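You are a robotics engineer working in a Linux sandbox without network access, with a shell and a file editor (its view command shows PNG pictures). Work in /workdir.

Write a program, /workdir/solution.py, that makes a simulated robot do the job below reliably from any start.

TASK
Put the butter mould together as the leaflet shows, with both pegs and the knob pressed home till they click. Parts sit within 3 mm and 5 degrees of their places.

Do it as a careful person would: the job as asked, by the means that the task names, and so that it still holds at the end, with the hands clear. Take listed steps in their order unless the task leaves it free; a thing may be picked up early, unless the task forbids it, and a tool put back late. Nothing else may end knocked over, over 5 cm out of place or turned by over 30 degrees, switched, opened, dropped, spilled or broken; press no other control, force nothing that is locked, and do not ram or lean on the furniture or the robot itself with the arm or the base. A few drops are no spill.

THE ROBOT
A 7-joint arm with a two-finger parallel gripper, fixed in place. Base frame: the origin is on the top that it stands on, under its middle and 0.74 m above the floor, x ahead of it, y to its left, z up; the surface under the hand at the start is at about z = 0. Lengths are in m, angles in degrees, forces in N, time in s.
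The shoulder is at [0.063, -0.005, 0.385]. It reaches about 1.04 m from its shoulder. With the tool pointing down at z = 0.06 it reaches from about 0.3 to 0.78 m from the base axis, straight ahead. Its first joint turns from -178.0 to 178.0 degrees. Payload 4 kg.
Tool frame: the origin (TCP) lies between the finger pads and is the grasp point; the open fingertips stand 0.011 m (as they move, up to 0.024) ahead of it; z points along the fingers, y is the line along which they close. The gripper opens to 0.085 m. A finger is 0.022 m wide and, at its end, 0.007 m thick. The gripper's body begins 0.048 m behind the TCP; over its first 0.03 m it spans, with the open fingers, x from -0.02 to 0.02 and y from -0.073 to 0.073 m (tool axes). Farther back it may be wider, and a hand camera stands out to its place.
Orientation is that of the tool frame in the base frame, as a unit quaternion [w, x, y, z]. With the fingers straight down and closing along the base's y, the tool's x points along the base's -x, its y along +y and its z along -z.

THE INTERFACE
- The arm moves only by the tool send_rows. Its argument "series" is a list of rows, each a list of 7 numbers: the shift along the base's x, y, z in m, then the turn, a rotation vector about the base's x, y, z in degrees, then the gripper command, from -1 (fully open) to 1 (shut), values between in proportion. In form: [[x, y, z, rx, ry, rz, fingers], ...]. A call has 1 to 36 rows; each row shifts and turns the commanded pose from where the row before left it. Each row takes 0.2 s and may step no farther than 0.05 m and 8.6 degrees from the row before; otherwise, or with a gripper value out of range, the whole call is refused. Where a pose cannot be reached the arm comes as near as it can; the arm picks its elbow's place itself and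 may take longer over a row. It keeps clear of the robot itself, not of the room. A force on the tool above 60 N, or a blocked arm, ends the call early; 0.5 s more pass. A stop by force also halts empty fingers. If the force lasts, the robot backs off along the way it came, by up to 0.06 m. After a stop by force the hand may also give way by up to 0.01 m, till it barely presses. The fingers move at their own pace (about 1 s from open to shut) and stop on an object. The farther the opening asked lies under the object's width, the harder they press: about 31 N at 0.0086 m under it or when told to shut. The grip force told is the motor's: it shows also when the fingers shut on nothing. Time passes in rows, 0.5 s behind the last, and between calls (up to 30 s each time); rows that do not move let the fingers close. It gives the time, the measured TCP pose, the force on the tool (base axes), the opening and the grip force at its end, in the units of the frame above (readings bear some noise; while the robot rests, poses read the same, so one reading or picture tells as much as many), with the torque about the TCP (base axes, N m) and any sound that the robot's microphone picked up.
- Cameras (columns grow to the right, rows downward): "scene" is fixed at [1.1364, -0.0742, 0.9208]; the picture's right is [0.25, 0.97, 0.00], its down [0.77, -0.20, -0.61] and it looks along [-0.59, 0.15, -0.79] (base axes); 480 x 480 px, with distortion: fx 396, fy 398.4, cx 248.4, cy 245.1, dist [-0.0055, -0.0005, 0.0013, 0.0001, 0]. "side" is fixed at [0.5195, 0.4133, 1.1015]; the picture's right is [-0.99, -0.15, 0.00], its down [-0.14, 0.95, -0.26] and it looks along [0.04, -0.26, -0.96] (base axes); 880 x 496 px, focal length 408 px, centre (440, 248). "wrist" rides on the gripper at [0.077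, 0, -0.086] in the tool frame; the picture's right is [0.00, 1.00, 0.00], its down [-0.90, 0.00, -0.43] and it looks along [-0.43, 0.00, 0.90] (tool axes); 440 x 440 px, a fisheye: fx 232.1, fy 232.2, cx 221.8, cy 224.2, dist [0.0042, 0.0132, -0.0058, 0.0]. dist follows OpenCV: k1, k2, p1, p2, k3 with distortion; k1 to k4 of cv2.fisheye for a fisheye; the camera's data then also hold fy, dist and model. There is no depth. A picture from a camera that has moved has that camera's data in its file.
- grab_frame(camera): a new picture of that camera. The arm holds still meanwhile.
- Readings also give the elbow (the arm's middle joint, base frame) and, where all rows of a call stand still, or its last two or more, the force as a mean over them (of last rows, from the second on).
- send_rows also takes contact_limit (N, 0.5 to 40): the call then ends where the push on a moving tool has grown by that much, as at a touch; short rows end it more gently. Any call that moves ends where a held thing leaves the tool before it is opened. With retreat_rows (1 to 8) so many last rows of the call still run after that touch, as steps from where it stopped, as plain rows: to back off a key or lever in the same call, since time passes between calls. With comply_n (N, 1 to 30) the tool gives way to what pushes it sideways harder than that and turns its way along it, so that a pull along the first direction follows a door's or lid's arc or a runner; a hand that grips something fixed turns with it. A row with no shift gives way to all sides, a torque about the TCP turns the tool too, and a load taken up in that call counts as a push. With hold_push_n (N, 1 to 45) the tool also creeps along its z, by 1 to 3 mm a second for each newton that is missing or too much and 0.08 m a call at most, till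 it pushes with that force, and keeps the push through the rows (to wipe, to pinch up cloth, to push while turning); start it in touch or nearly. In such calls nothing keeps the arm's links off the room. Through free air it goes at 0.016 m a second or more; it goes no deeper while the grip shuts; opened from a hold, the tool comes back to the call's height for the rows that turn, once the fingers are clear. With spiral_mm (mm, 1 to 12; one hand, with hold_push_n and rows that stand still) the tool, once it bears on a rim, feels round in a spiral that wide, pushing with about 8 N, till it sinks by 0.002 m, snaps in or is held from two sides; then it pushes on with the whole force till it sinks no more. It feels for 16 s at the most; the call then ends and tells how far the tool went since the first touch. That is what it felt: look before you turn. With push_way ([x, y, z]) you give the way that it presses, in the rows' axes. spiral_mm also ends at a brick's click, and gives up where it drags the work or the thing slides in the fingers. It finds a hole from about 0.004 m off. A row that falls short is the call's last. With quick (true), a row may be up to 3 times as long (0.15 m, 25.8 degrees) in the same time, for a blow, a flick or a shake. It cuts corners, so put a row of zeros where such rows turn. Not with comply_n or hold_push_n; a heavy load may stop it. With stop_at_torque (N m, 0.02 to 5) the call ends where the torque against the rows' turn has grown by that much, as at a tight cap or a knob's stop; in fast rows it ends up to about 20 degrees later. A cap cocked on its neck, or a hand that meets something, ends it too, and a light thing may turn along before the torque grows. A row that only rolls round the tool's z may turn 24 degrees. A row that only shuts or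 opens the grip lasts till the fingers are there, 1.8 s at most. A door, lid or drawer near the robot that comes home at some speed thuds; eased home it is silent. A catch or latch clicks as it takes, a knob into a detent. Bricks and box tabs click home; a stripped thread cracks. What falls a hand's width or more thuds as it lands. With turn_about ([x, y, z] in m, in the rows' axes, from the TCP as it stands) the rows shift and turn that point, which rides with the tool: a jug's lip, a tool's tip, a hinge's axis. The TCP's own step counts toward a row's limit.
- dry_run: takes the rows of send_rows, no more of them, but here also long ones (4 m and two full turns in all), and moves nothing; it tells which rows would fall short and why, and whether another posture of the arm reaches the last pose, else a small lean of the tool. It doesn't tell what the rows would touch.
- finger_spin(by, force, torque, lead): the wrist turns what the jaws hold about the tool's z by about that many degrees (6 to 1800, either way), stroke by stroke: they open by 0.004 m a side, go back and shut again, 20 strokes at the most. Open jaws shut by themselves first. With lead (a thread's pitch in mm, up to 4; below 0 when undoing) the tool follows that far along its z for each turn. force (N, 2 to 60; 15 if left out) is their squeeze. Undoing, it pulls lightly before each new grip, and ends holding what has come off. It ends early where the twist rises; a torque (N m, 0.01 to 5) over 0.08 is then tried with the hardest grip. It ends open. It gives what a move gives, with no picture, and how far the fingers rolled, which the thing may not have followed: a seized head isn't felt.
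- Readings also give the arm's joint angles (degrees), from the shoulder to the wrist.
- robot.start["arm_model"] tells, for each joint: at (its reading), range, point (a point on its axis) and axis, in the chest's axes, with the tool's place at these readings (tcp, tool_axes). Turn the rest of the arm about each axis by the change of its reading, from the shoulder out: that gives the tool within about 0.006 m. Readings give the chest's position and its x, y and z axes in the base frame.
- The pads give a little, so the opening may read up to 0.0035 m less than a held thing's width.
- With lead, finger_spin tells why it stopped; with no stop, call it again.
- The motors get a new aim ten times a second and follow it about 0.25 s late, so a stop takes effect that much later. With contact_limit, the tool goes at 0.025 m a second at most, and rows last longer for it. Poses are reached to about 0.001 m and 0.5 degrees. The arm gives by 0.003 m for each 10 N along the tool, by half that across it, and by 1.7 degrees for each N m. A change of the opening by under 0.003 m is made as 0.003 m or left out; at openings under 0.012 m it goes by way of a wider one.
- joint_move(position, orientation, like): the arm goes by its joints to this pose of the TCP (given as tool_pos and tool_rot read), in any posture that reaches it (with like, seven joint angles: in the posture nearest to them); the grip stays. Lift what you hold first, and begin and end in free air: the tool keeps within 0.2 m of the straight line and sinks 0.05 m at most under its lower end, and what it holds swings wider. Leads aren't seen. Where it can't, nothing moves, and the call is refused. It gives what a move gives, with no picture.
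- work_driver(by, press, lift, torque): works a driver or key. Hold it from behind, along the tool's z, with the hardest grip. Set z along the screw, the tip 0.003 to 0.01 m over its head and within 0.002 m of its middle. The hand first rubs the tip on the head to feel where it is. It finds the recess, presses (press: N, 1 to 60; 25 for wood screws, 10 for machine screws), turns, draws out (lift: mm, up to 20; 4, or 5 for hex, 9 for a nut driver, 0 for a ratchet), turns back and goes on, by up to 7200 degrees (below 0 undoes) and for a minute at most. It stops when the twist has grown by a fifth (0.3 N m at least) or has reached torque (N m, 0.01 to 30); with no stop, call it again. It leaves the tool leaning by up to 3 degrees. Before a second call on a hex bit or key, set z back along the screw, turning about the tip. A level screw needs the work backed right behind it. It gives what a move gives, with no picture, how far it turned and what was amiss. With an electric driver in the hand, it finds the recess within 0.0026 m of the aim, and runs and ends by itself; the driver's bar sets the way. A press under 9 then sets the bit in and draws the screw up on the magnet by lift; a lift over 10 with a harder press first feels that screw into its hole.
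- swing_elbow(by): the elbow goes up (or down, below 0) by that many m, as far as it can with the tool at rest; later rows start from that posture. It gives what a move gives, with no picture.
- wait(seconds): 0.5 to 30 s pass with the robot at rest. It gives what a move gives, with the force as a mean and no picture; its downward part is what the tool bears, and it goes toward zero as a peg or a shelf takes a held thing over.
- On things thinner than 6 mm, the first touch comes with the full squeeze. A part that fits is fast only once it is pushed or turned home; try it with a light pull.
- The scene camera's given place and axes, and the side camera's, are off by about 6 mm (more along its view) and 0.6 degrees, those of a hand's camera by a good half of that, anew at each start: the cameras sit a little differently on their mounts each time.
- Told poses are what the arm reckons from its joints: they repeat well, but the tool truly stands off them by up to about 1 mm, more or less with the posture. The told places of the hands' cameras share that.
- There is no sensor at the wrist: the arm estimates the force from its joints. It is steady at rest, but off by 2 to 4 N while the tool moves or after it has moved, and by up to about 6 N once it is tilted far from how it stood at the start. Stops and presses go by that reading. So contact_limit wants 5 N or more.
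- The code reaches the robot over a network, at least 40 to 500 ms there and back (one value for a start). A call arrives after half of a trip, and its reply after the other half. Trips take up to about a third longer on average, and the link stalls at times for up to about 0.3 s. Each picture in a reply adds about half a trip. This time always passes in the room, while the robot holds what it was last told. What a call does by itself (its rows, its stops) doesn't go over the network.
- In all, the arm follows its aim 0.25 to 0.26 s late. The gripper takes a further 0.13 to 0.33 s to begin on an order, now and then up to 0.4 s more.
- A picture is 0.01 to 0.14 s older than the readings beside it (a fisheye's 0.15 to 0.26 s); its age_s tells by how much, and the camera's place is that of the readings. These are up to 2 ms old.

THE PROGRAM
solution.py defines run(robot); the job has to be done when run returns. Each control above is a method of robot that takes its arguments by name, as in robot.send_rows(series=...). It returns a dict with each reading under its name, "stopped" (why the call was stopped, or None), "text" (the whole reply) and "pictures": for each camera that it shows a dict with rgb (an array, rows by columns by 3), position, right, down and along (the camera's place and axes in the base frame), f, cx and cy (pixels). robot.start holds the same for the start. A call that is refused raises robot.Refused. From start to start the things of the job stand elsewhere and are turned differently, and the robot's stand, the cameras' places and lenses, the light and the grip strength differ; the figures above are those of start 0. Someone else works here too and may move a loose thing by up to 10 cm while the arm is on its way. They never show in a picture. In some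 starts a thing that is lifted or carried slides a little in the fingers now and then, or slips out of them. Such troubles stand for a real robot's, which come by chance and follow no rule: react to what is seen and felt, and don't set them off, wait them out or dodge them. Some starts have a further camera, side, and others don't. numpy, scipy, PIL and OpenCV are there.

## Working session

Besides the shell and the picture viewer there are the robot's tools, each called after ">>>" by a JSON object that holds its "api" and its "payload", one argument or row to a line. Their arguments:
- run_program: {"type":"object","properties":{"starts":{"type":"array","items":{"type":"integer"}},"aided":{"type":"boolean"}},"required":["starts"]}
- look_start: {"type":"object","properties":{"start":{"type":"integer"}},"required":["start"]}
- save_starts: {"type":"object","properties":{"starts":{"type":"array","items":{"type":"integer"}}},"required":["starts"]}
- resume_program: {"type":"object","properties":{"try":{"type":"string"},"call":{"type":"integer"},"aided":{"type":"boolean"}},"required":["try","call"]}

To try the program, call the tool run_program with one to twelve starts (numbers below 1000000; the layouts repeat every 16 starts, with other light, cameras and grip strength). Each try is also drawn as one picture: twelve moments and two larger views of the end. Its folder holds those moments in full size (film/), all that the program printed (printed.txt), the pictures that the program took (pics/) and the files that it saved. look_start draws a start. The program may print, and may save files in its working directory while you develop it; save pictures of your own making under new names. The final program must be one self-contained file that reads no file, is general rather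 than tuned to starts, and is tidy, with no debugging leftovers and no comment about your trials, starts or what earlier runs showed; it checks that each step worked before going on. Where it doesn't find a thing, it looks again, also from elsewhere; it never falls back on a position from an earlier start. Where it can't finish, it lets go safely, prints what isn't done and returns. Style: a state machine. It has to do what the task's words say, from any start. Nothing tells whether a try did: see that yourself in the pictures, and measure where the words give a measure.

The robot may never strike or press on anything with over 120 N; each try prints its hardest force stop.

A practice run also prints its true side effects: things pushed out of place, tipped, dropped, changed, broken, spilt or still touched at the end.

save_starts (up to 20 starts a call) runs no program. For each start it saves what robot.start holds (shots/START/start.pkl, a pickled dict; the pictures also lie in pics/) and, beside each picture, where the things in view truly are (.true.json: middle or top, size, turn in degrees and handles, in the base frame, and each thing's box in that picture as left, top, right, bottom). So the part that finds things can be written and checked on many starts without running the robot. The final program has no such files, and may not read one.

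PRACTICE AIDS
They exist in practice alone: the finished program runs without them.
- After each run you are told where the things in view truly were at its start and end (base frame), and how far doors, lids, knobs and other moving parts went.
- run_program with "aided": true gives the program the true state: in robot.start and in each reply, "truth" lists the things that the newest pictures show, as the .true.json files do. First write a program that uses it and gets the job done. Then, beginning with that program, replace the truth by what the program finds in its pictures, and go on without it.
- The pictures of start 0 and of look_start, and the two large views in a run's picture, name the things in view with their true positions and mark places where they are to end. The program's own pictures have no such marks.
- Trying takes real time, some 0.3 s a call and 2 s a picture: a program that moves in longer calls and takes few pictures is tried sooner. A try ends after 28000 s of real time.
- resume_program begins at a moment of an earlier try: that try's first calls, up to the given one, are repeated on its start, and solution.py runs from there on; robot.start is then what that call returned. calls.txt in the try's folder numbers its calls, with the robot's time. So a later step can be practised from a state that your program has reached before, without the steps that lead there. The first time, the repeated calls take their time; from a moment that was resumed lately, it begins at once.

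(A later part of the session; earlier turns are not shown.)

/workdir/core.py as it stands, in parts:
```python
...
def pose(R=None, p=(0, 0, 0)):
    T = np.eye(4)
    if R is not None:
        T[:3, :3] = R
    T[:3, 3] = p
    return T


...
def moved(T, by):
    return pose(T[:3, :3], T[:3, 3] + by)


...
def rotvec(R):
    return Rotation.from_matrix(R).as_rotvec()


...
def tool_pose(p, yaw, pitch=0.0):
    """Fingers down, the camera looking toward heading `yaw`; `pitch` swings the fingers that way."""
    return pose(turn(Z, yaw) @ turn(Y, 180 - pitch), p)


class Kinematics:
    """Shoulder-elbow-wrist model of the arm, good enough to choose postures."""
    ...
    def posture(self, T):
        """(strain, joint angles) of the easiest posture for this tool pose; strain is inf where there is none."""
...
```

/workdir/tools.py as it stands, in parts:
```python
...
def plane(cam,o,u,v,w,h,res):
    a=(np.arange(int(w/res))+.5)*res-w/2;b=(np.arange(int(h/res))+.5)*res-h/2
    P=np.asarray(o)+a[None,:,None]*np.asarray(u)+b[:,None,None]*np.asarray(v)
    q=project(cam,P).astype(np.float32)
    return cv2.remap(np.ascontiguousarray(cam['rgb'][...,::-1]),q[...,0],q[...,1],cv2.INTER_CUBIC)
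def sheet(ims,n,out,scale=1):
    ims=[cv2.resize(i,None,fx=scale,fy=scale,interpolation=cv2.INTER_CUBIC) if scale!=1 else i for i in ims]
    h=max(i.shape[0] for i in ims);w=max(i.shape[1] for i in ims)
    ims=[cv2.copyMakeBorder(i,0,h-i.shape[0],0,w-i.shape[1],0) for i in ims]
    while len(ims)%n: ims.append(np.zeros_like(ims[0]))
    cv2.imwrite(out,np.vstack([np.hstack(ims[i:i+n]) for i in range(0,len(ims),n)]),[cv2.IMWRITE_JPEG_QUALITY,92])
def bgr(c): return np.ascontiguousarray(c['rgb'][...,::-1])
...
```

>>> {"api": "run_program", "payload": {
  "starts": [3]
}}

```text
start 3: the program ran to its end; ended at 105 s after 61 calls; force stops 0; side effects: none; picture: runs/008_start3/film.png
truly, at the start (base frame, m): butter mould base middle [0.539, 0.126, 0.045], turned 129.0 degrees; long side middle [0.66, -0.124, 0.04], turned 135.0 degrees; short end middle [0.737, -0.048, 0.037], turned 135.0 degrees; long side middle [0.699, -0.086, 0.04], turned 135.0 degrees; short end middle [0.775, -0.01, 0.037], turned 135.0 degrees; carved block middle [0.387, 0.278, 0.018], turned 135.0 degrees; plunger middle [0.299, 0.366, 0.052], turned 135.0 degrees; yoke middle [0.281, 0.26, 0.022], turned 135.0 degrees; stop collar middle [0.364, 0.402, 0.014], turned -121.0 degrees; yoke peg middle [0.429, 0.306, 0.017], turned -77.0 degrees; yoke peg middle [0.503, 0.373, 0.009], turned 75.0 degrees; plunger knob middle [0.251, 0.491, 0.015], turned 77.0 degrees; slotted board middle [0.718, -0.067, 0.009], turned 135.0 degrees; leaflet middle [0.472, -0.326, 0.133], turned 135.0 degrees
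truly, at the end (base frame, m): butter mould base middle [0.539, 0.126, 0.045], turned 129.0 degrees; long side middle [0.66, -0.124, 0.04], turned 135.0 degrees; short end middle [0.737, -0.048, 0.037], turned 135.0 degrees; long side middle [0.699, -0.086, 0.04], turned 135.0 degrees; short end middle [0.775, -0.01, 0.037], turned 135.0 degrees; carved block middle [0.387, 0.278, 0.018], turned 135.0 degrees; plunger middle [0.299, 0.366, 0.052], turned 135.0 degrees; yoke middle [0.281, 0.26, 0.022], turned 135.0 degrees; stop collar middle [0.364, 0.402, 0.014], turned -121.0 degrees; yoke peg middle [0.429, 0.306, 0.017], turned -77.0 degrees; yoke peg middle [0.503, 0.373, 0.009], turned 75.0 degrees; plunger knob middle [0.251, 0.491, 0.015], turned 77.0 degrees; slotted board middle [0.718, -0.067, 0.009], turned 135.0 degrees
rr 40.1 [0.  0.2 0.2] [-0.32 -0.32 -0.05] [1.2, 1.5, -0.9] [-2.4, 57.4, -0.6, 55.3, 18.0, 53.4, 128.0] None
 corr 42.0 [-0.4 -0.8  1. ] [ 0.34  0.04 -0.08] [-1.2, 0.8, -0.9] [-2.9, 58.8, -1.0, 55.7, 17.9, 51.9, 127.9] None
 corr 43.0 [-0.3  0.2 -0.9] [-0.1   0.46 -0.18] [0.2, 0.3, -1.5] [-2.5, 59.2, -0.7, 55.2, 18.1, 52.5, 127.7] None
 corr 44.0 [ 0.7 -0.1  0.6] [-0.1  -0.27  0.23] [-0.3, 1.4, -2.0] [-2.7, 58.9, -0.9, 55.9, 18.2, 51.5, 127.9] None
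 corr 45.0 [ 0.   0.6 -0. ] [-0.1  -0.27  0.23] [-0.5, 0.3, -1.2] [-2.6, 58.8, -0.8, 56.2, 18.3, 51.2, 127.7] None
 cl 46.8 [-0.7  0.4 -0.4] [-0.09 -0.17 -0.26] [0.2, 1.4, -1.5] [-2.4, 60.3, -0.4, 56.9, 18.6, 49.3, 126.5] None
plan 0.03 [  53.   40.   -0.  117.   62.   52. -151.]
jm 61.6 [ 0.2 -0.2 -0.3] [-0.01  0.14  0.32] [-0.2, 1.5, -0.4] [54.3, 39.7, 1.8, 117.2, 61.6, 51.1, -149.7] None
 wait 63.4 [ 0.2 -0.2 -0.4] [-0.01  0.14  0.32] [-0.3, 1.5, -0.4] [54.3, 39.7, 1.8, 117.2, 61.6, 51.1, -149.6] None
 wait 64.8 [ 0.2 -0.2 -0.4] [-0.01  0.14  0.32] [-0.3, 1.5, -0.5] [54.3, 39.7, 1.8, 117.2, 61.6, 51.1, -149.6] None
 corr 65.7 [ 0.1 -0.1 -0.3] [ 0.06  0.13 -0.21] [-0.1, 1.3, -0.5] [54.2, 39.8, 1.8, 116.8, 61.0, 51.5, -149.5] None
 corr 66.7 [-0.2  0.2  0.8] [-0.22 -0.26 -0.23] [-0.5, 2.0, -1.8] [54.6, 39.9, 1.9, 116.9, 61.2, 51.8, -150.0] None
 corr 67.7 [ 0.   0.1 -0.3] [-0.01  0.14  0.32] [0.0, 0.6, -0.7] [54.3, 39.7, 1.8, 117.2, 61.5, 51.2, -149.6] None
 corr 68.7 [ 0.2 -0.6  0.1] [ 0.39 -0.13 -0.27] [-0.7, 2.3, -1.3] [54.9, 42.5, 2.8, 117.5, 63.2, 49.1, -153.4] None
 corr 69.7 [ 0.  -0.1  0.4] [-0.04  0.17 -0.25] [0.3, 1.6, -0.7] [54.8, 42.6, 2.6, 117.1, 62.7, 49.5, -152.6] None
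 corr 70.7 [-0.2  1.1 -0. ] [-0.21 -0.33  0.3 ] [0.1, 1.9, -1.9] [55.3, 42.8, 2.8, 117.3, 63.5, 49.5, -153.4] None
 corr 71.7 [ 0.2 -0.7  0.1] [-0.01  0.14  0.32] [0.4, 1.6, -1.4] [54.8, 42.5, 2.7, 117.4, 63.4, 49.1, -152.7] None
 cl 73.3 [-0.2 -0.6 -0.1] [-0.01  0.14  0.32] [-0.7, 2.1, -0.5] [55.5, 45.5, 3.6, 117.6, 65.2, 47.3, -156.0] None
plan 0.7 [ -4.  56.  -0.  26.  -0.  98. -86.]
jm 78.3 [-0.1 -0.5  0.3] [-0.   -0.16 -0.08] [0.6, 1.8, -1.0] [-4.6, 56.1, -0.2, 26.6, 0.1, 97.2, -85.7] None
-1 0.0853 0.0 79.3
-0.2 0.0513 0.0 82.0
0.4 0.0252 0.1 84.5
0.7 0.0122 0.0 86.8
1 0.0 29.4 89.1
plan 0.7 [-4. 56. -0. 26.  0. 98.  4.]
jm 95.4 [-0.3 -0.4  0.1] [-0.11  0.11  0.  ] [-0.3, -0.2, -1.2] [-4.6, 56.4, -1.0, 25.9, 0.9, 97.7, 4.2] None
-1 0.0853 0.1 97.6
-0.2 0.0513 0.1 99.7
0.4 0.0252 0.0 101.1
0.7 0.0122 0.1 103.1
1 0.0 28.5 104.5
```

```bash
cd /workdir; head -62 runs/008_start3/printed.txt | cut -c1-200; python3 - <<'E'
from tools import *
S=pickle.load(open('runs/008_start3/shots.pkl','rb'))
ims=[]
for i in (0,2,4,5,6,7):
    T,w,P=S[i]; c=P['scene']; n=c['position']-T[:3,3]; n[2]=0; n/=np.linalg.norm(n)
    u=T[:3,0] if i<5 else T[:3,1]
    im=plane(c,T[:3,3]+[0,0,.1],u,[0,0,-1],.3,.3,.0005)
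    ims.append(im)
for i in (1,3,4): ims.append(cv2.resize(bgr(S[i][2]['wrist']),(600,600)))
sheet(ims,3,'v/a.jpg')
E
```

```text
[0.06   0.     0.3846] 0.4208848417322724 0.31445058435309037 0.3095004038769578
plan 0.0 [ 13.  29.  -0.  99.  -0.  52. -58.]
jm 11.0 [0.2 0.1 0.1] [ 0.02 -0.26 -0.13] [-0.5, 0.4, -1.1] [12.2, 28.9, -0.5, 99.2, 0.3, 51.7, -58.0] None
time_s: 11.0
tool_pos: [0.5002, 0.1001, 0.2501]
tool_rot: [-0.001, 0.924, -0.384, 0.002]
contact_force: [-0.5, 0.4, -1.1]
torque: [-0.03, -0.04, -0.07]
gripper_width: 0.0853
grasp_force: 0.0
joint angles: [12.2, 28.9, -0.5, 99.2, 0.3, 51.7, -58.0]
elbow: [0.26, 0.038, 0.7528]
chest position: [0.0, 0.0, 0.3846]
chest axes: [[1.0, 0.0, 0.0], [0.0, 1.0, 0.0], [0.0, 0.0, 1.0]]
taken dict_keys(['stopped', 'text', 'taken', 'pictures'])
 wait 12.8 [0.1 0.  0. ] [ 0.02 -0.26 -0.13] [-0.5, 0.4, -1.1] [12.2, 28.9, -0.6, 99.2, 0.3, 51.7, -58.0] None
 wait 14.1 [0.1 0.  0. ] [ 0.02 -0.26 -0.13] [-0.5, 0.4, -1.1] [12.2, 28.9, -0.6, 99.2, 0.3, 51.7, -58.0] None
 corr 15.3 [0.1 0.  0. ] [ 0.02 -0.26 -0.13] [-0.5, 0.4, -1.1] [12.2, 28.9, -0.6, 99.2, 0.3, 51.7, -58.0] None
 corr 16.3 [-0.5  0.1 -0.2] [-0.14  0.56  0.44] [-0.5, 0.4, -2.1] [12.2, 29.3, -0.7, 98.5, 0.4, 52.9, -57.6] None
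 corr 17.3 [ 0.4 -0.1  0.6] [ 0.11 -0.04 -0.18] [0.0, -0.1, -1.6] [12.2, 28.9, -0.5, 99.1, 0.3, 51.9, -58.0] None
 corr 18.3 [ 0.3 -0.1 -0.6] [ 0.11 -0.04 -0.03] [-1.0, 0.8, -0.9] [12.3, 30.8, -0.4, 100.6, 0.2, 48.6, -57.9] None
 corr 19.4 [-0.7  0.5  0.5] [ 0.11 -0.04 -0.03] [-1.0, 0.6, -1.0] [12.4, 30.5, -0.4, 100.7, 0.2, 48.6, -58.0] None
 corr 20.3 [ 0.1 -0.1 -0.8] [-0.38  0.28 -0.13] [-0.9, -0.1, -2.0] [12.7, 31.0, -0.2, 100.2, 0.6, 49.1, -58.3] None
 corr 21.3 [ 0.2 -0.1  0.3] [ 0.11 -0.04 -0.03] [-1.4, 0.5, -1.7] [12.3, 30.7, -0.4, 100.5, 0.2, 48.7, -57.9] None
 cl 22.9 [ 0.  -0.6 -0.1] [ 0.11 -0.04 -0.03] [0.3, 0.3, 0.0] [12.3, 32.6, -0.3, 101.8, 0.2, 45.6, -57.8] None
plan 0.0 [ -2.  57.  -0.  55.  17.  54. 129.]
jm 33.2 [ 0.1 -0.2 -0.3] [ 0.25 -0.19 -0.1 ] [-0.5, 0.0, -1.0] [-2.9, 57.6, -1.1, 54.8, 17.6, 53.9, 128.6] None
 wait 35.0 [ 0.  -0.1 -0.3] [ 0.25 -0.19 -0.1 ] [-0.4, 0.0, -1.0] [-2.9, 57.6, -1.1, 54.9, 17.6, 53.8, 128.6] None
 wait 36.3 [ 0.  -0.1 -0.3] [ 0.18 -0.04 -0.13] [-0.5, 0.0, -0.9] [-2.9, 57.6, -1.1, 54.9, 17.6, 53.8, 128.6] None
 corr 37.3 [ 0.  -0.1 -0.2] [-0.2   0.26 -0.06] [0.9, 0.6, -0.5] [-2.6, 57.7, -0.8, 54.4, 17.8, 54.4, 128.4] None
 corr 39.1 [ 0.   0.3 -0.1] [ 0.23 -0.02  0.39] [1.4, 1.5, -1.4] [-3.0, 57.5, -1.3, 55.0, 17.6, 53.7, 129.0] None
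 corr 40.1 [0.  0.2 0.2] [-0.32 -0.32 -0.05] [1.2, 1.5, -0.9] [-2.4, 57.4, -0.6, 55.3, 18.0, 53.4, 128.0] None
 corr 42.0 [-0.4 -0.8  1. ] [ 0.34  0.04 -0.08] [-1.2, 0.8, -0.9] [-2.9, 58.8, -1.0, 55.7, 17.9, 51.9, 127.9] None
 corr 43.0 [-0.3  0.2 -0.9] [-0.1   0.46 -0.18] [0.2, 0.3, -1.5] [-2.5, 59.2, -0.7, 55.2, 18.1, 52.5, 127.7] None
 corr 44.0 [ 0.7 -0.1  0.6] [-0.1  -0.27  0.23] [-0.3, 1.4, -2.0] [-2.7, 58.9, -0.9, 55.9, 18.2, 51.5, 127.9] None
 corr 45.0 [ 0.   0.6 -0. ] [-0.1  -0.27  0.23] [-0.5, 0.3, -1.2] [-2.6, 58.8, -0.8, 56.2, 18.3, 51.2, 127.7] None
 cl 46.8 [-0.7  0.4 -0.4] [-0.09 -0.17 -0.26] [0.2, 1.4, -1.5] [-2.4, 60.3, -0.4, 56.9, 18.6, 49.3, 126.5] None
plan 0.03 [  53.   40.   -0.  117.   62.   52. -151.]
jm 61.6 [ 0.2 -0.2 -0.3] [-0.01  0.14  0.32] [-0.2, 1.5, -0.4] [54.3, 39.7, 1.8, 117.2, 61.6, 51.1, -149.7] None
 wait 63.4 [ 0.2 -0.2 -0.4] [-0.01  0.14  0.32] [-0.3, 1.5, -0.4] [54.3, 39.7, 1.8, 117.2, 61.6, 51.1, -149.6] None
 wait 64.8 [ 0.2 -0.2 -0.4] [-0.01  0.14  0.32] [-0.3, 1.5, -0.5] [54.3, 39.7, 1.8, 117.2, 61.6, 51.1, -149.6] None
 corr 65.7 [ 0.1 -0.1 -0.3] [ 0.06  0.13 -0.21] [-0.1, 1.3, -0.5] [54.2, 39.8, 1.8, 116.8, 61.0, 51.5, -149.5] None
 corr 66.7 [-0.2  0.2  0.8] [-0.22 -0.26 -0.23] [-0.5, 2.0, -1.8] [54.6, 39.9, 1.9, 116.9, 61.2, 51.8, -150.0] None
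 corr 67.7 [ 0.   0.1 -0.3] [-0.01  0.14  0.32] [0.0, 0.6, -0.7] [54.3, 39.7, 1.8, 117.2, 61.5, 51.2, -149.6] None
 corr 68.7 [ 0.2 -0.6  0.1] [ 0.39 -0.13 -0.27] [-0.7, 2.3, -1.3] [54.9, 42.5, 2.8, 117.5, 63.2, 49.1, -153.4] None
 corr 69.7 [ 0.  -0.1  0.4] [-0.04  0.17 -0.25] [0.3, 1.6, -0.7] [54.8, 42.6, 2.6, 117.1, 62.7, 49.5, -152.6] None
 corr 70.7 [-0.2  1.1 -0. ] [-0.21 -0.33  0.3 ] [0.1, 1.9, -1.9] [55.3, 42.8, 2.8, 117.3, 63.5, 49.5, -153.4] None
 corr 71.7 [ 0.2 -0.7  0.1] [-0.01  0.14  0.32] [0.4, 1.6, -1.4] [54.8, 42.5, 2.7, 117.4, 63.4, 49.1, -152.7] None
 cl 73.3 [-0.2 -0.6 -0.1] [-0.01  0.14  0.32] [-0.7, 2.1, -0.5] [55.5, 45.5, 3.6, 117.6, 65.2, 47.3, -156.0] None
plan 0.7 [ -4.  56.  -0.  26.  -0.  98. -86.]
jm 78.3 [-0.1 -0.5  0.3] [-0.   -0.16 -0.08] [0.6, 1.8, -1.0] [-4.6, 56.1, -0.2, 26.6, 0.1, 97.2, -85.7] None
-1 0.0853 0.0 79.3
-0.2 0.0513 0.0 82.0
0.4 0.0252 0.1 84.5
0.7 0.0122 0.0 86.8
1 0.0 29.4 89.1
plan 0.7 [-4. 56. -0. 26.  0. 98.  4.]
jm 95.4 [-0.3 -0.4  0.1] [-0.11  0.11  0.  ] [-0.3, -0.2, -1.2] [-4.6, 56.4, -1.0, 25.9, 0.9, 97.7, 4.2] None
-1 0.0853 0.1 97.6
-0.2 0.0513 0.1 99.7
0.4 0.0252 0.0 101.1
0.7 0.0122 0.1 103.1
```

View /workdir/v/a.jpg

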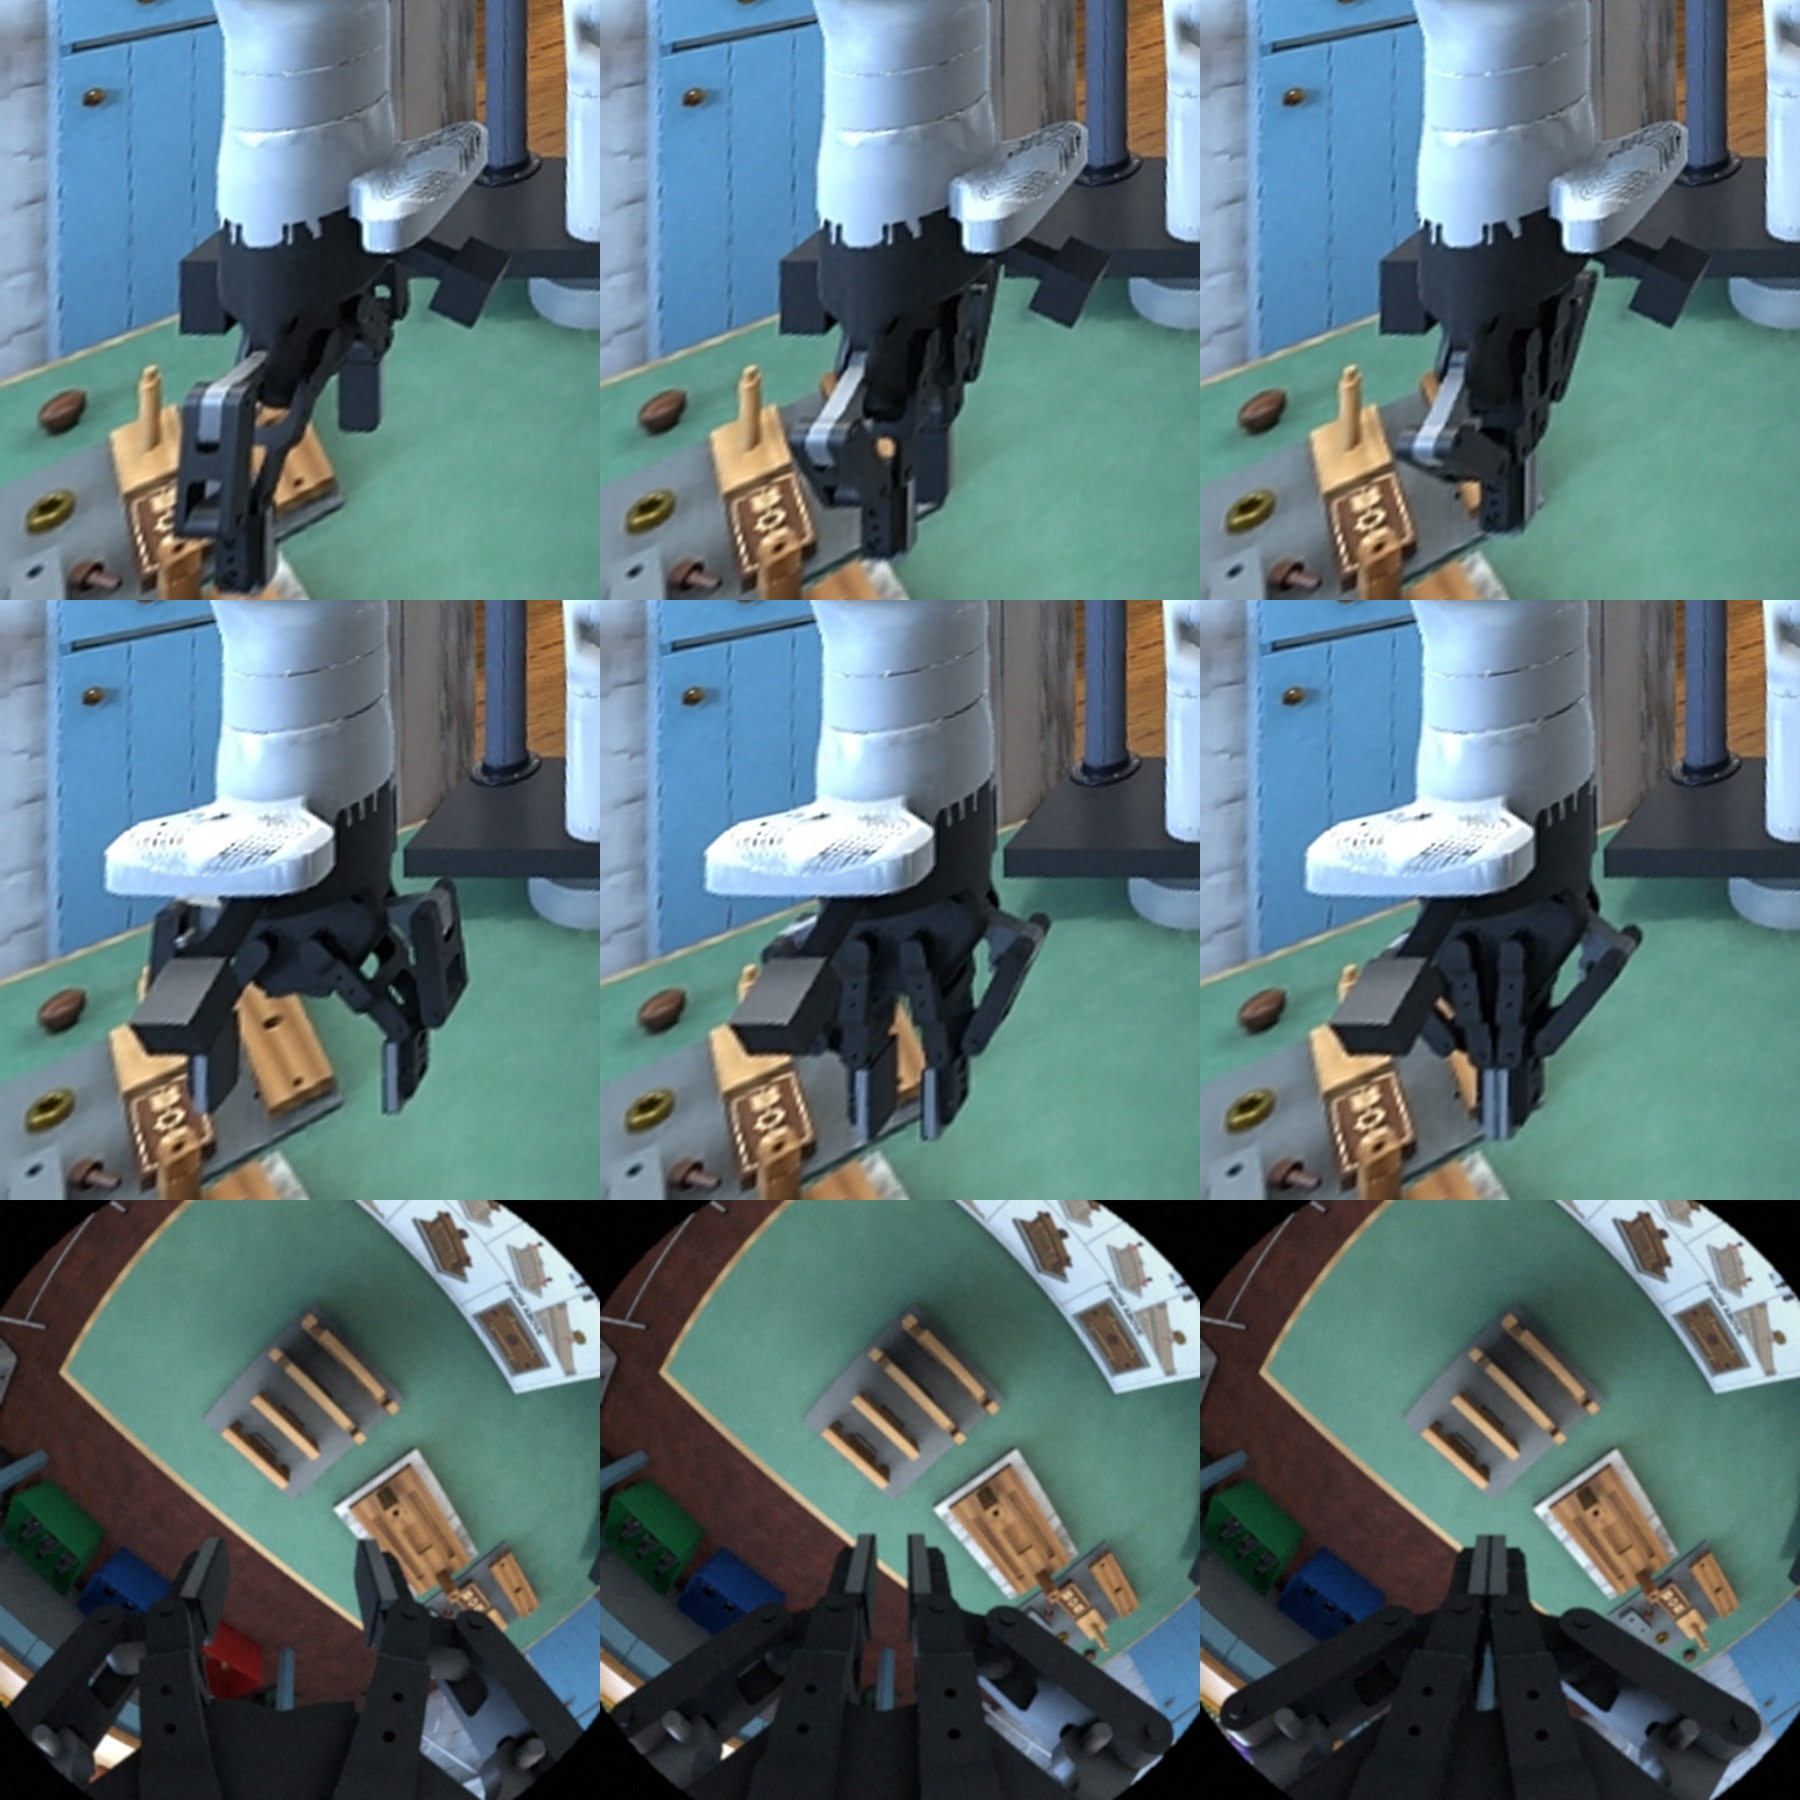

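```bash
cd /workdir; cat > exp1.py <<'E'
def R2quat(R):
    q=Rotation.from_matrix(R).as_quat(); return [float(q[3]),float(q[0]),float(q[1]),float(q[2])]
def run(robot):
    K=Kinematics(robot.start)
    def meas(r): q=r['tool_rot']; return pose(Rotation.from_quat([q[1],q[2],q[3],q[0]]).as_matrix(),r['tool_pos'])
    def err(r,T):
        M=meas(r); return np.r_[(M[:3,3]-T[:3,3])*1e3,np.degrees(rotvec(M[:3,:3]@T[:3,:3].T))]
    def jm(T):
        s,q=K.posture(T)
        return robot.joint_move(position=[float(x) for x in T[:3,3]],orientation=R2quat(T[:3,:3]),like=[float(x) for x in q])
    np.set_printoptions(precision=2,suppress=True,linewidth=200)
    T0=tool_pose((.52,.1,.22),135)
    for name,n,z,kw in (('1row',1,0,{}),('1row+3',1,3,{}),('8row',8,0,{}),('8row+6',8,6,{}),('cl',1,0,dict(contact_limit=8)),('cl8',8,0,dict(contact_limit=8)),('zero',0,2,{})):
        r=jm(T0); T=T0; E=[err(r,T)]; t0=r['time_s']
        for i in range(10):
            d=(-.012 if i%2==0 else .012) if n else 0
            T=moved(T,(0,0,d))
            r=robot.send_rows(series=[[0,0,d/max(n,1),0,0,0,-1]]*n+[[0,0,0,0,0,0,-1]]*z,**kw); E.append(err(r,T))
        E=np.array(E); print(name,round((r['time_s']-t0)/10,1),'mean',E[1:].mean(0),'sd',E[1:].std(0)); print('   x',E[:,0],'\n   y',E[:,1])
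    E=[]
    for i in range(8):
        T=moved(T0,(0,0,-.012*(i%2))); r=jm(T); E.append(err(r,T))
    E=np.array(E); print('jm',E.mean(0),E.std(0))
E
cat core.py exp1.py > solution.py
```

```text
(no output)
```

>>> {"api": "run_program", "payload": {
  "starts": [3],
  "aided": true
}}

```text
start 3: the program ran to its end; ended at 162 s after 85 calls; force stops 0; side effects: none; picture: runs/009_start3/film.png
truly, at the start (base frame, m): butter mould base middle [0.539, 0.126, 0.045], turned 129.0 degrees; long side middle [0.66, -0.124, 0.04], turned 135.0 degrees; short end middle [0.737, -0.048, 0.037], turned 135.0 degrees; long side middle [0.699, -0.086, 0.04], turned 135.0 degrees; short end middle [0.775, -0.01, 0.037], turned 135.0 degrees; carved block middle [0.387, 0.278, 0.018], turned 135.0 degrees; plunger middle [0.299, 0.366, 0.052], turned 135.0 degrees; yoke middle [0.281, 0.26, 0.022], turned 135.0 degrees; stop collar middle [0.364, 0.402, 0.014], turned -121.0 degrees; yoke peg middle [0.429, 0.306, 0.017], turned -77.0 degrees; yoke peg middle [0.503, 0.373, 0.009], turned 75.0 degrees; plunger knob middle [0.251, 0.491, 0.015], turned 77.0 degrees; slotted board middle [0.718, -0.067, 0.009], turned 135.0 degrees; leaflet middle [0.472, -0.326, 0.133], turned 135.0 degrees
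truly, at the end (base frame, m): butter mould base middle [0.539, 0.126, 0.045], turned 129.0 degrees; long side middle [0.66, -0.124, 0.04], turned 135.0 degrees; short end middle [0.737, -0.048, 0.037], turned 135.0 degrees; long side middle [0.699, -0.086, 0.04], turned 135.0 degrees; short end middle [0.775, -0.01, 0.037], turned 135.0 degrees; carved block middle [0.387, 0.278, 0.018], turned 135.0 degrees; plunger middle [0.299, 0.366, 0.052], turned 135.0 degrees; yoke middle [0.281, 0.26, 0.022], turned 135.0 degrees; stop collar middle [0.364, 0.402, 0.014], turned -121.0 degrees; yoke peg middle [0.429, 0.306, 0.017], turned -77.0 degrees; yoke peg middle [0.503, 0.373, 0.009], turned 75.0 degrees; plunger knob middle [0.251, 0.491, 0.015], turned 77.0 degrees; slotted board middle [0.718, -0.067, 0.009], turned 135.0 degrees; butter board middle [0.343, 0.322, 0.013], turned 135.0 degrees; leaflet middle [0.472, -0.326, 0.133], turned 135.0 degrees
1row 1.0 mean [-0.15 -0.   -0.03  0.14  0.19  0.23] sd [0.22 0.22 0.2  0.05 0.02 0.  ]
   x [-0.1 -0.1 -0.3 -0.2 -0.1 -0.3 -0.4  0.   0.2  0.2 -0.5] 
   y [-0.3  0.2 -0.1 -0.3 -0.2  0.4 -0.1 -0.2  0.3  0.   0. ]
1row+3 1.6 mean [-0.08 -0.01  0.    0.19  0.17  0.23] sd [0.17 0.15 0.2  0.   0.   0.  ]
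   x [-0.4  0.   0.  -0.3 -0.3  0.1 -0.4  0.   0.   0.   0.1] 
   y [ 0.   0.   0.2 -0.3  0.1  0.  -0.2  0.2 -0.1  0.   0. ]
8row 2.4 mean [-0.1   0.09  0.11  0.16  0.18  0.23] sd [0.18 0.08 0.28 0.05 0.02 0.  ]
   x [ 0.1 -0.1 -0.1  0.  -0.3  0.2 -0.3  0.2 -0.1 -0.3 -0.2] 
   y [0.  0.  0.1 0.2 0.  0.2 0.  0.2 0.  0.1 0.1]
8row+6 3.6 mean [-0.04  0.1   0.    0.19  0.17  0.23] sd [0.22 0.12 0.19 0.   0.   0.  ]
   x [-0.2  0.3 -0.2  0.1 -0.3  0.1 -0.4  0.2 -0.2  0.1 -0.1] 
   y [ 0.1  0.1  0.   0.2  0.   0.2 -0.1  0.2  0.   0.1  0.3]
cl 1.3 mean [-0.08 -0.01  0.05  0.15  0.19  0.23] sd [0.16 0.12 0.27 0.05 0.02 0.  ]
   x [-0.1  0.   0.1 -0.1  0.  -0.4 -0.3  0.   0.1  0.  -0.2] 
   y [ 0.3 -0.1  0.   0.1 -0.1  0.   0.1  0.1 -0.3  0.   0.1]
cl8 2.4 mean [0.05 0.03 0.07 0.14 0.19 0.23] sd [0.22 0.08 0.38 0.05 0.02 0.  ]
   x [-0.3 -0.2 -0.2 -0.1 -0.2  0.4  0.3  0.1 -0.1  0.2  0.3] 
   y [ 0.1  0.   0.2  0.   0.   0.   0.1  0.1 -0.1  0.   0. ]
zero 1.2 mean [0.2  0.   0.2  0.19 0.17 0.23] sd [0. 0. 0. 0. 0. 0.]
   x [0.2 0.2 0.2 0.2 0.2 0.2 0.2 0.2 0.2 0.2 0.2] 
   y [0. 0. 0. 0. 0. 0. 0. 0. 0. 0. 0.]
jm [ 0.09 -0.   -0.02  0.14  0.18  0.23] [0.25 0.1  0.49 0.06 0.03 0.  ]
```

```bash
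cd /workdir; cat $(ls -d runs/* | tail -1)/printed.txt | head -12
```

```text
1row 1.0 mean [-0.15 -0.   -0.03  0.14  0.19  0.23] sd [0.22 0.22 0.2  0.05 0.02 0.  ]
   x [-0.1 -0.1 -0.3 -0.2 -0.1 -0.3 -0.4  0.   0.2  0.2 -0.5] 
   y [-0.3  0.2 -0.1 -0.3 -0.2  0.4 -0.1 -0.2  0.3  0.   0. ]
1row+3 1.6 mean [-0.08 -0.01  0.    0.19  0.17  0.23] sd [0.17 0.15 0.2  0.   0.   0.  ]
   x [-0.4  0.   0.  -0.3 -0.3  0.1 -0.4  0.   0.   0.   0.1] 
   y [ 0.   0.   0.2 -0.3  0.1  0.  -0.2  0.2 -0.1  0.   0. ]
8row 2.4 mean [-0.1   0.09  0.11  0.16  0.18  0.23] sd [0.18 0.08 0.28 0.05 0.02 0.  ]
   x [ 0.1 -0.1 -0.1  0.  -0.3  0.2 -0.3  0.2 -0.1 -0.3 -0.2] 
   y [0.  0.  0.1 0.2 0.  0.2 0.  0.2 0.  0.1 0.1]
8row+6 3.6 mean [-0.04  0.1   0.    0.19  0.17  0.23] sd [0.22 0.12 0.19 0.   0.   0.  ]
   x [-0.2  0.3 -0.2  0.1 -0.3  0.1 -0.4  0.2 -0.2  0.1 -0.1] 
   y [ 0.1  0.1  0.   0.2  0.   0.2 -0.1  0.2  0.   0.1  0.3]
```

```bash
cd /workdir; ls; ls src runs; cat src/10_geom.py
```

```text
build.py
core.py
exp1.py
explib.py
meas.py
meas2.py
meas3.py
mount0.pkl
pics
runs
shots
solution.py
src
start0
tools.py
v
runs:
002_start5
003_start0
004_start0
005_start0
006_start0
006_start15
008_start3
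009_start3

src:
10_geom.py
30_vision.py
40_arm.py
import itertools

import cv2
import numpy as np
from scipy import ndimage
from scipy.spatial import ConvexHull, cKDTree
from scipy.spatial.transform import Rotation

MM = 1e-3
X, Y, Z = np.eye(3)


# ---------------------------------------------------------------- poses (4 x 4 matrices)

def pose(R=None, p=(0, 0, 0)):
    T = np.eye(4)
    if R is not None:
        T[:3, :3] = R
    T[:3, 3] = p
    return T


def turn(axis, degrees):
    return Rotation.from_rotvec(np.radians(degrees) * np.asarray(axis, float)).as_matrix()


def spin(axis, degrees):
    return pose(turn(axis, degrees))


def shift(x=0.0, y=0.0, z=0.0):
    return pose(None, (x, y, z))


def moved(T, by):
    return pose(T[:3, :3], T[:3, 3] + by)


def inv(T):
    return pose(T[:3, :3].T, -T[:3, :3].T @ T[:3, 3])


def apply(T, P):
    return np.asarray(P, float) @ T[:3, :3].T + T[:3, 3]


def unit(v):
    v = np.asarray(v, float)
    return v / np.maximum(np.linalg.norm(v, axis=-1, keepdims=True), 1e-12)


def rotvec(R):
    return Rotation.from_matrix(R).as_rotvec()


def step_pose(d):
    return pose(Rotation.from_rotvec(d[3:]).as_matrix(), d[:3])


def pose_step(T):
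    return np.r_[T[:3, 3], rotvec(T[:3, :3])]


def heading(v):
    return float(np.degrees(np.arctan2(v[1], v[0])))


def angle(a, b):
    return float(np.degrees(np.arccos(np.clip(unit(a) @ unit(b), -1, 1))))


def wrap(degrees, period=360.0):
    return (degrees + period / 2) % period - period / 2


def aligning(a, b):
    """The least rotation that takes direction a to direction b."""
    axis = np.cross(a, b)
    if np.linalg.norm(axis) < 1e-9:
        axis = np.cross(a, X if abs(a[0]) < 0.9 else Y)
    return turn(unit(axis), angle(a, b))


# ---------------------------------------------------------------- shapes (given in mm, kept in m)

class Piece:
    """A convex solid."""

    def __init__(self, corners):
        self.corners = np.asarray(corners, float) * MM
        self.planes = np.unique(ConvexHull(self.corners).equations.round(7), axis=0)
        self.centre = (self.corners.min(0) + self.corners.max(0)) / 2
        self.radius = np.linalg.norm(self.corners - self.centre, axis=1).max()

    def distance(self, P):
        return (P @ self.planes[:, :3].T + self.planes[:, 3]).max(-1)

    def hides(self, P, eye, slack):
        """Which of the points the solid hides from the eye."""
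        hidden = np.zeros(len(P), bool)
        ray = eye - P
        t = np.clip(((self.centre - P) * ray).sum(1) / (ray * ray).sum(1), 0, 1)
        near = np.linalg.norm(P + t[:, None] * ray - self.centre, axis=1) < self.radius + abs(slack)
        if near.any():
            out = P[near] @ self.planes[:, :3].T + self.planes[:, 3] + slack
            rate = ray[near] @ self.planes[:, :3].T
            at = -out / np.where(np.abs(rate) < 1e-12, 1e-12, rate)
            enter = np.where(rate <= -1e-12, at, 0).max(1, initial=0)
            leave = np.where(rate > -1e-12, at, 1).min(1, initial=1)
            hidden[near] = enter < leave
        return hidden


def ring(r, z, n, at=(0, 0)):
    a = np.arange(n) * 2 * np.pi / n
    return np.c_[at[0] + r * np.cos(a), at[1] + r * np.sin(a), np.full(n, float(z))]


class Shape:
    """A union of convex pieces, with the edges by which a camera can follow it."""

    def __init__(self, spacing=2.5):
        self.spacing = spacing
        self.pieces, self.smooth = [], []
        self.points, self.tangents = np.zeros((0, 3)), np.zeros((0, 3))

    def line(self, a, b):
        a, b = np.array(a, float), np.array(b, float)
        length = np.linalg.norm(b - a)
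        if length > 3.5:
            t = np.linspace(1.7, length - 1.7, max(1, round((length - 3.4) / self.spacing) + 1)) / length
            self.points = np.r_[self.points, (a + t[:, None] * (b - a)) * MM]
            self.tangents = np.r_[self.tangents, np.tile(unit(b - a), (len(t), 1))]
        return self

    def loop(self, corners):
        for a, b in zip(corners, np.roll(corners, -1, axis=0)):
            self.line(a, b)
        return self

    def rectangle(self, x0, x1, y0, y1, z):
        return self.loop([(x0, y0, z), (x1, y0, z), (x1, y1, z), (x0, y1, z)])

    def circle(self, r, z, at=(0, 0)):
        n = max(20, round(2 * np.pi * r / self.spacing))
        self.points = np.r_[self.points, ring(r, z, n, at) * MM]
        self.tangents = np.r_[self.tangents, np.cross(Z, ring(1, 0, n))]
        return self

    def solid(self, x0, x1, y0, y1, z0, z1):
        self.pieces.append(Piece(list(itertools.product((x0, x1), (y0, y1), (z0, z1)))))
        return self

    def box(self, x0, x1, y0, y1, z0, z1, foot=True):
        self.solid(x0, x1, y0, y1, z0, z1).rectangle(x0, x1, y0, y1, z1)
        if foot:
            self.rectangle(x0, x1, y0, y1, z0)
        for x, y in itertools.product((x0, x1), (y0, y1)):
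            self.line((x, y, z0), (x, y, z1))
        return self

    def lathe(self, profile):
        """A convex turned piece round z; the profile lists (radius, height)."""
        self.pieces.append(Piece(np.concatenate([ring(r, z, 16) for r, z in profile])))
        self.smooth.append(np.concatenate([ring(r, z, 48) for r, z in profile]) * MM)
        return self

    def hides(self, P, eye, slack):
        hidden = np.zeros(len(P), bool)
        for piece in self.pieces:
            hidden |= piece.hides(P, eye, slack)
        return hidden

    def distance(self, P):
        return np.min([piece.distance(P) for piece in self.pieces], axis=0)

    def contour(self, eye):
        """Points and tangents of the edges and outlines that the eye sees (shape's own frame)."""
        P, T = [self.points], [self.tangents]
        for cloud in self.smooth:
            view = aligning(unit(cloud.mean(0) - eye), Z)
            q = (cloud - eye) @ view.T
            flat = q[:, :2] / q[:, 2:] * np.linalg.norm(cloud.mean(0) - eye)
            order = ConvexHull(flat).vertices
            order = np.r_[order, order[0]]
            run = np.r_[0, np.cumsum(np.linalg.norm(np.diff(flat[order], axis=0), axis=1))]
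            s = np.arange(0, run[-1], 0.6 * self.spacing * MM)
            along = lambda u: np.stack([np.interp(u % run[-1], run, c) for c in cloud[order].T], 1)
            P.append(along(s))
            T.append(unit(along(s + 0.5 * MM) - along(s - 0.5 * MM)))
        P, T = np.concatenate(P), np.concatenate(T)
        seen = ~self.hides(P, eye, 0.15 * MM)
        return P[seen], T[seen]
```

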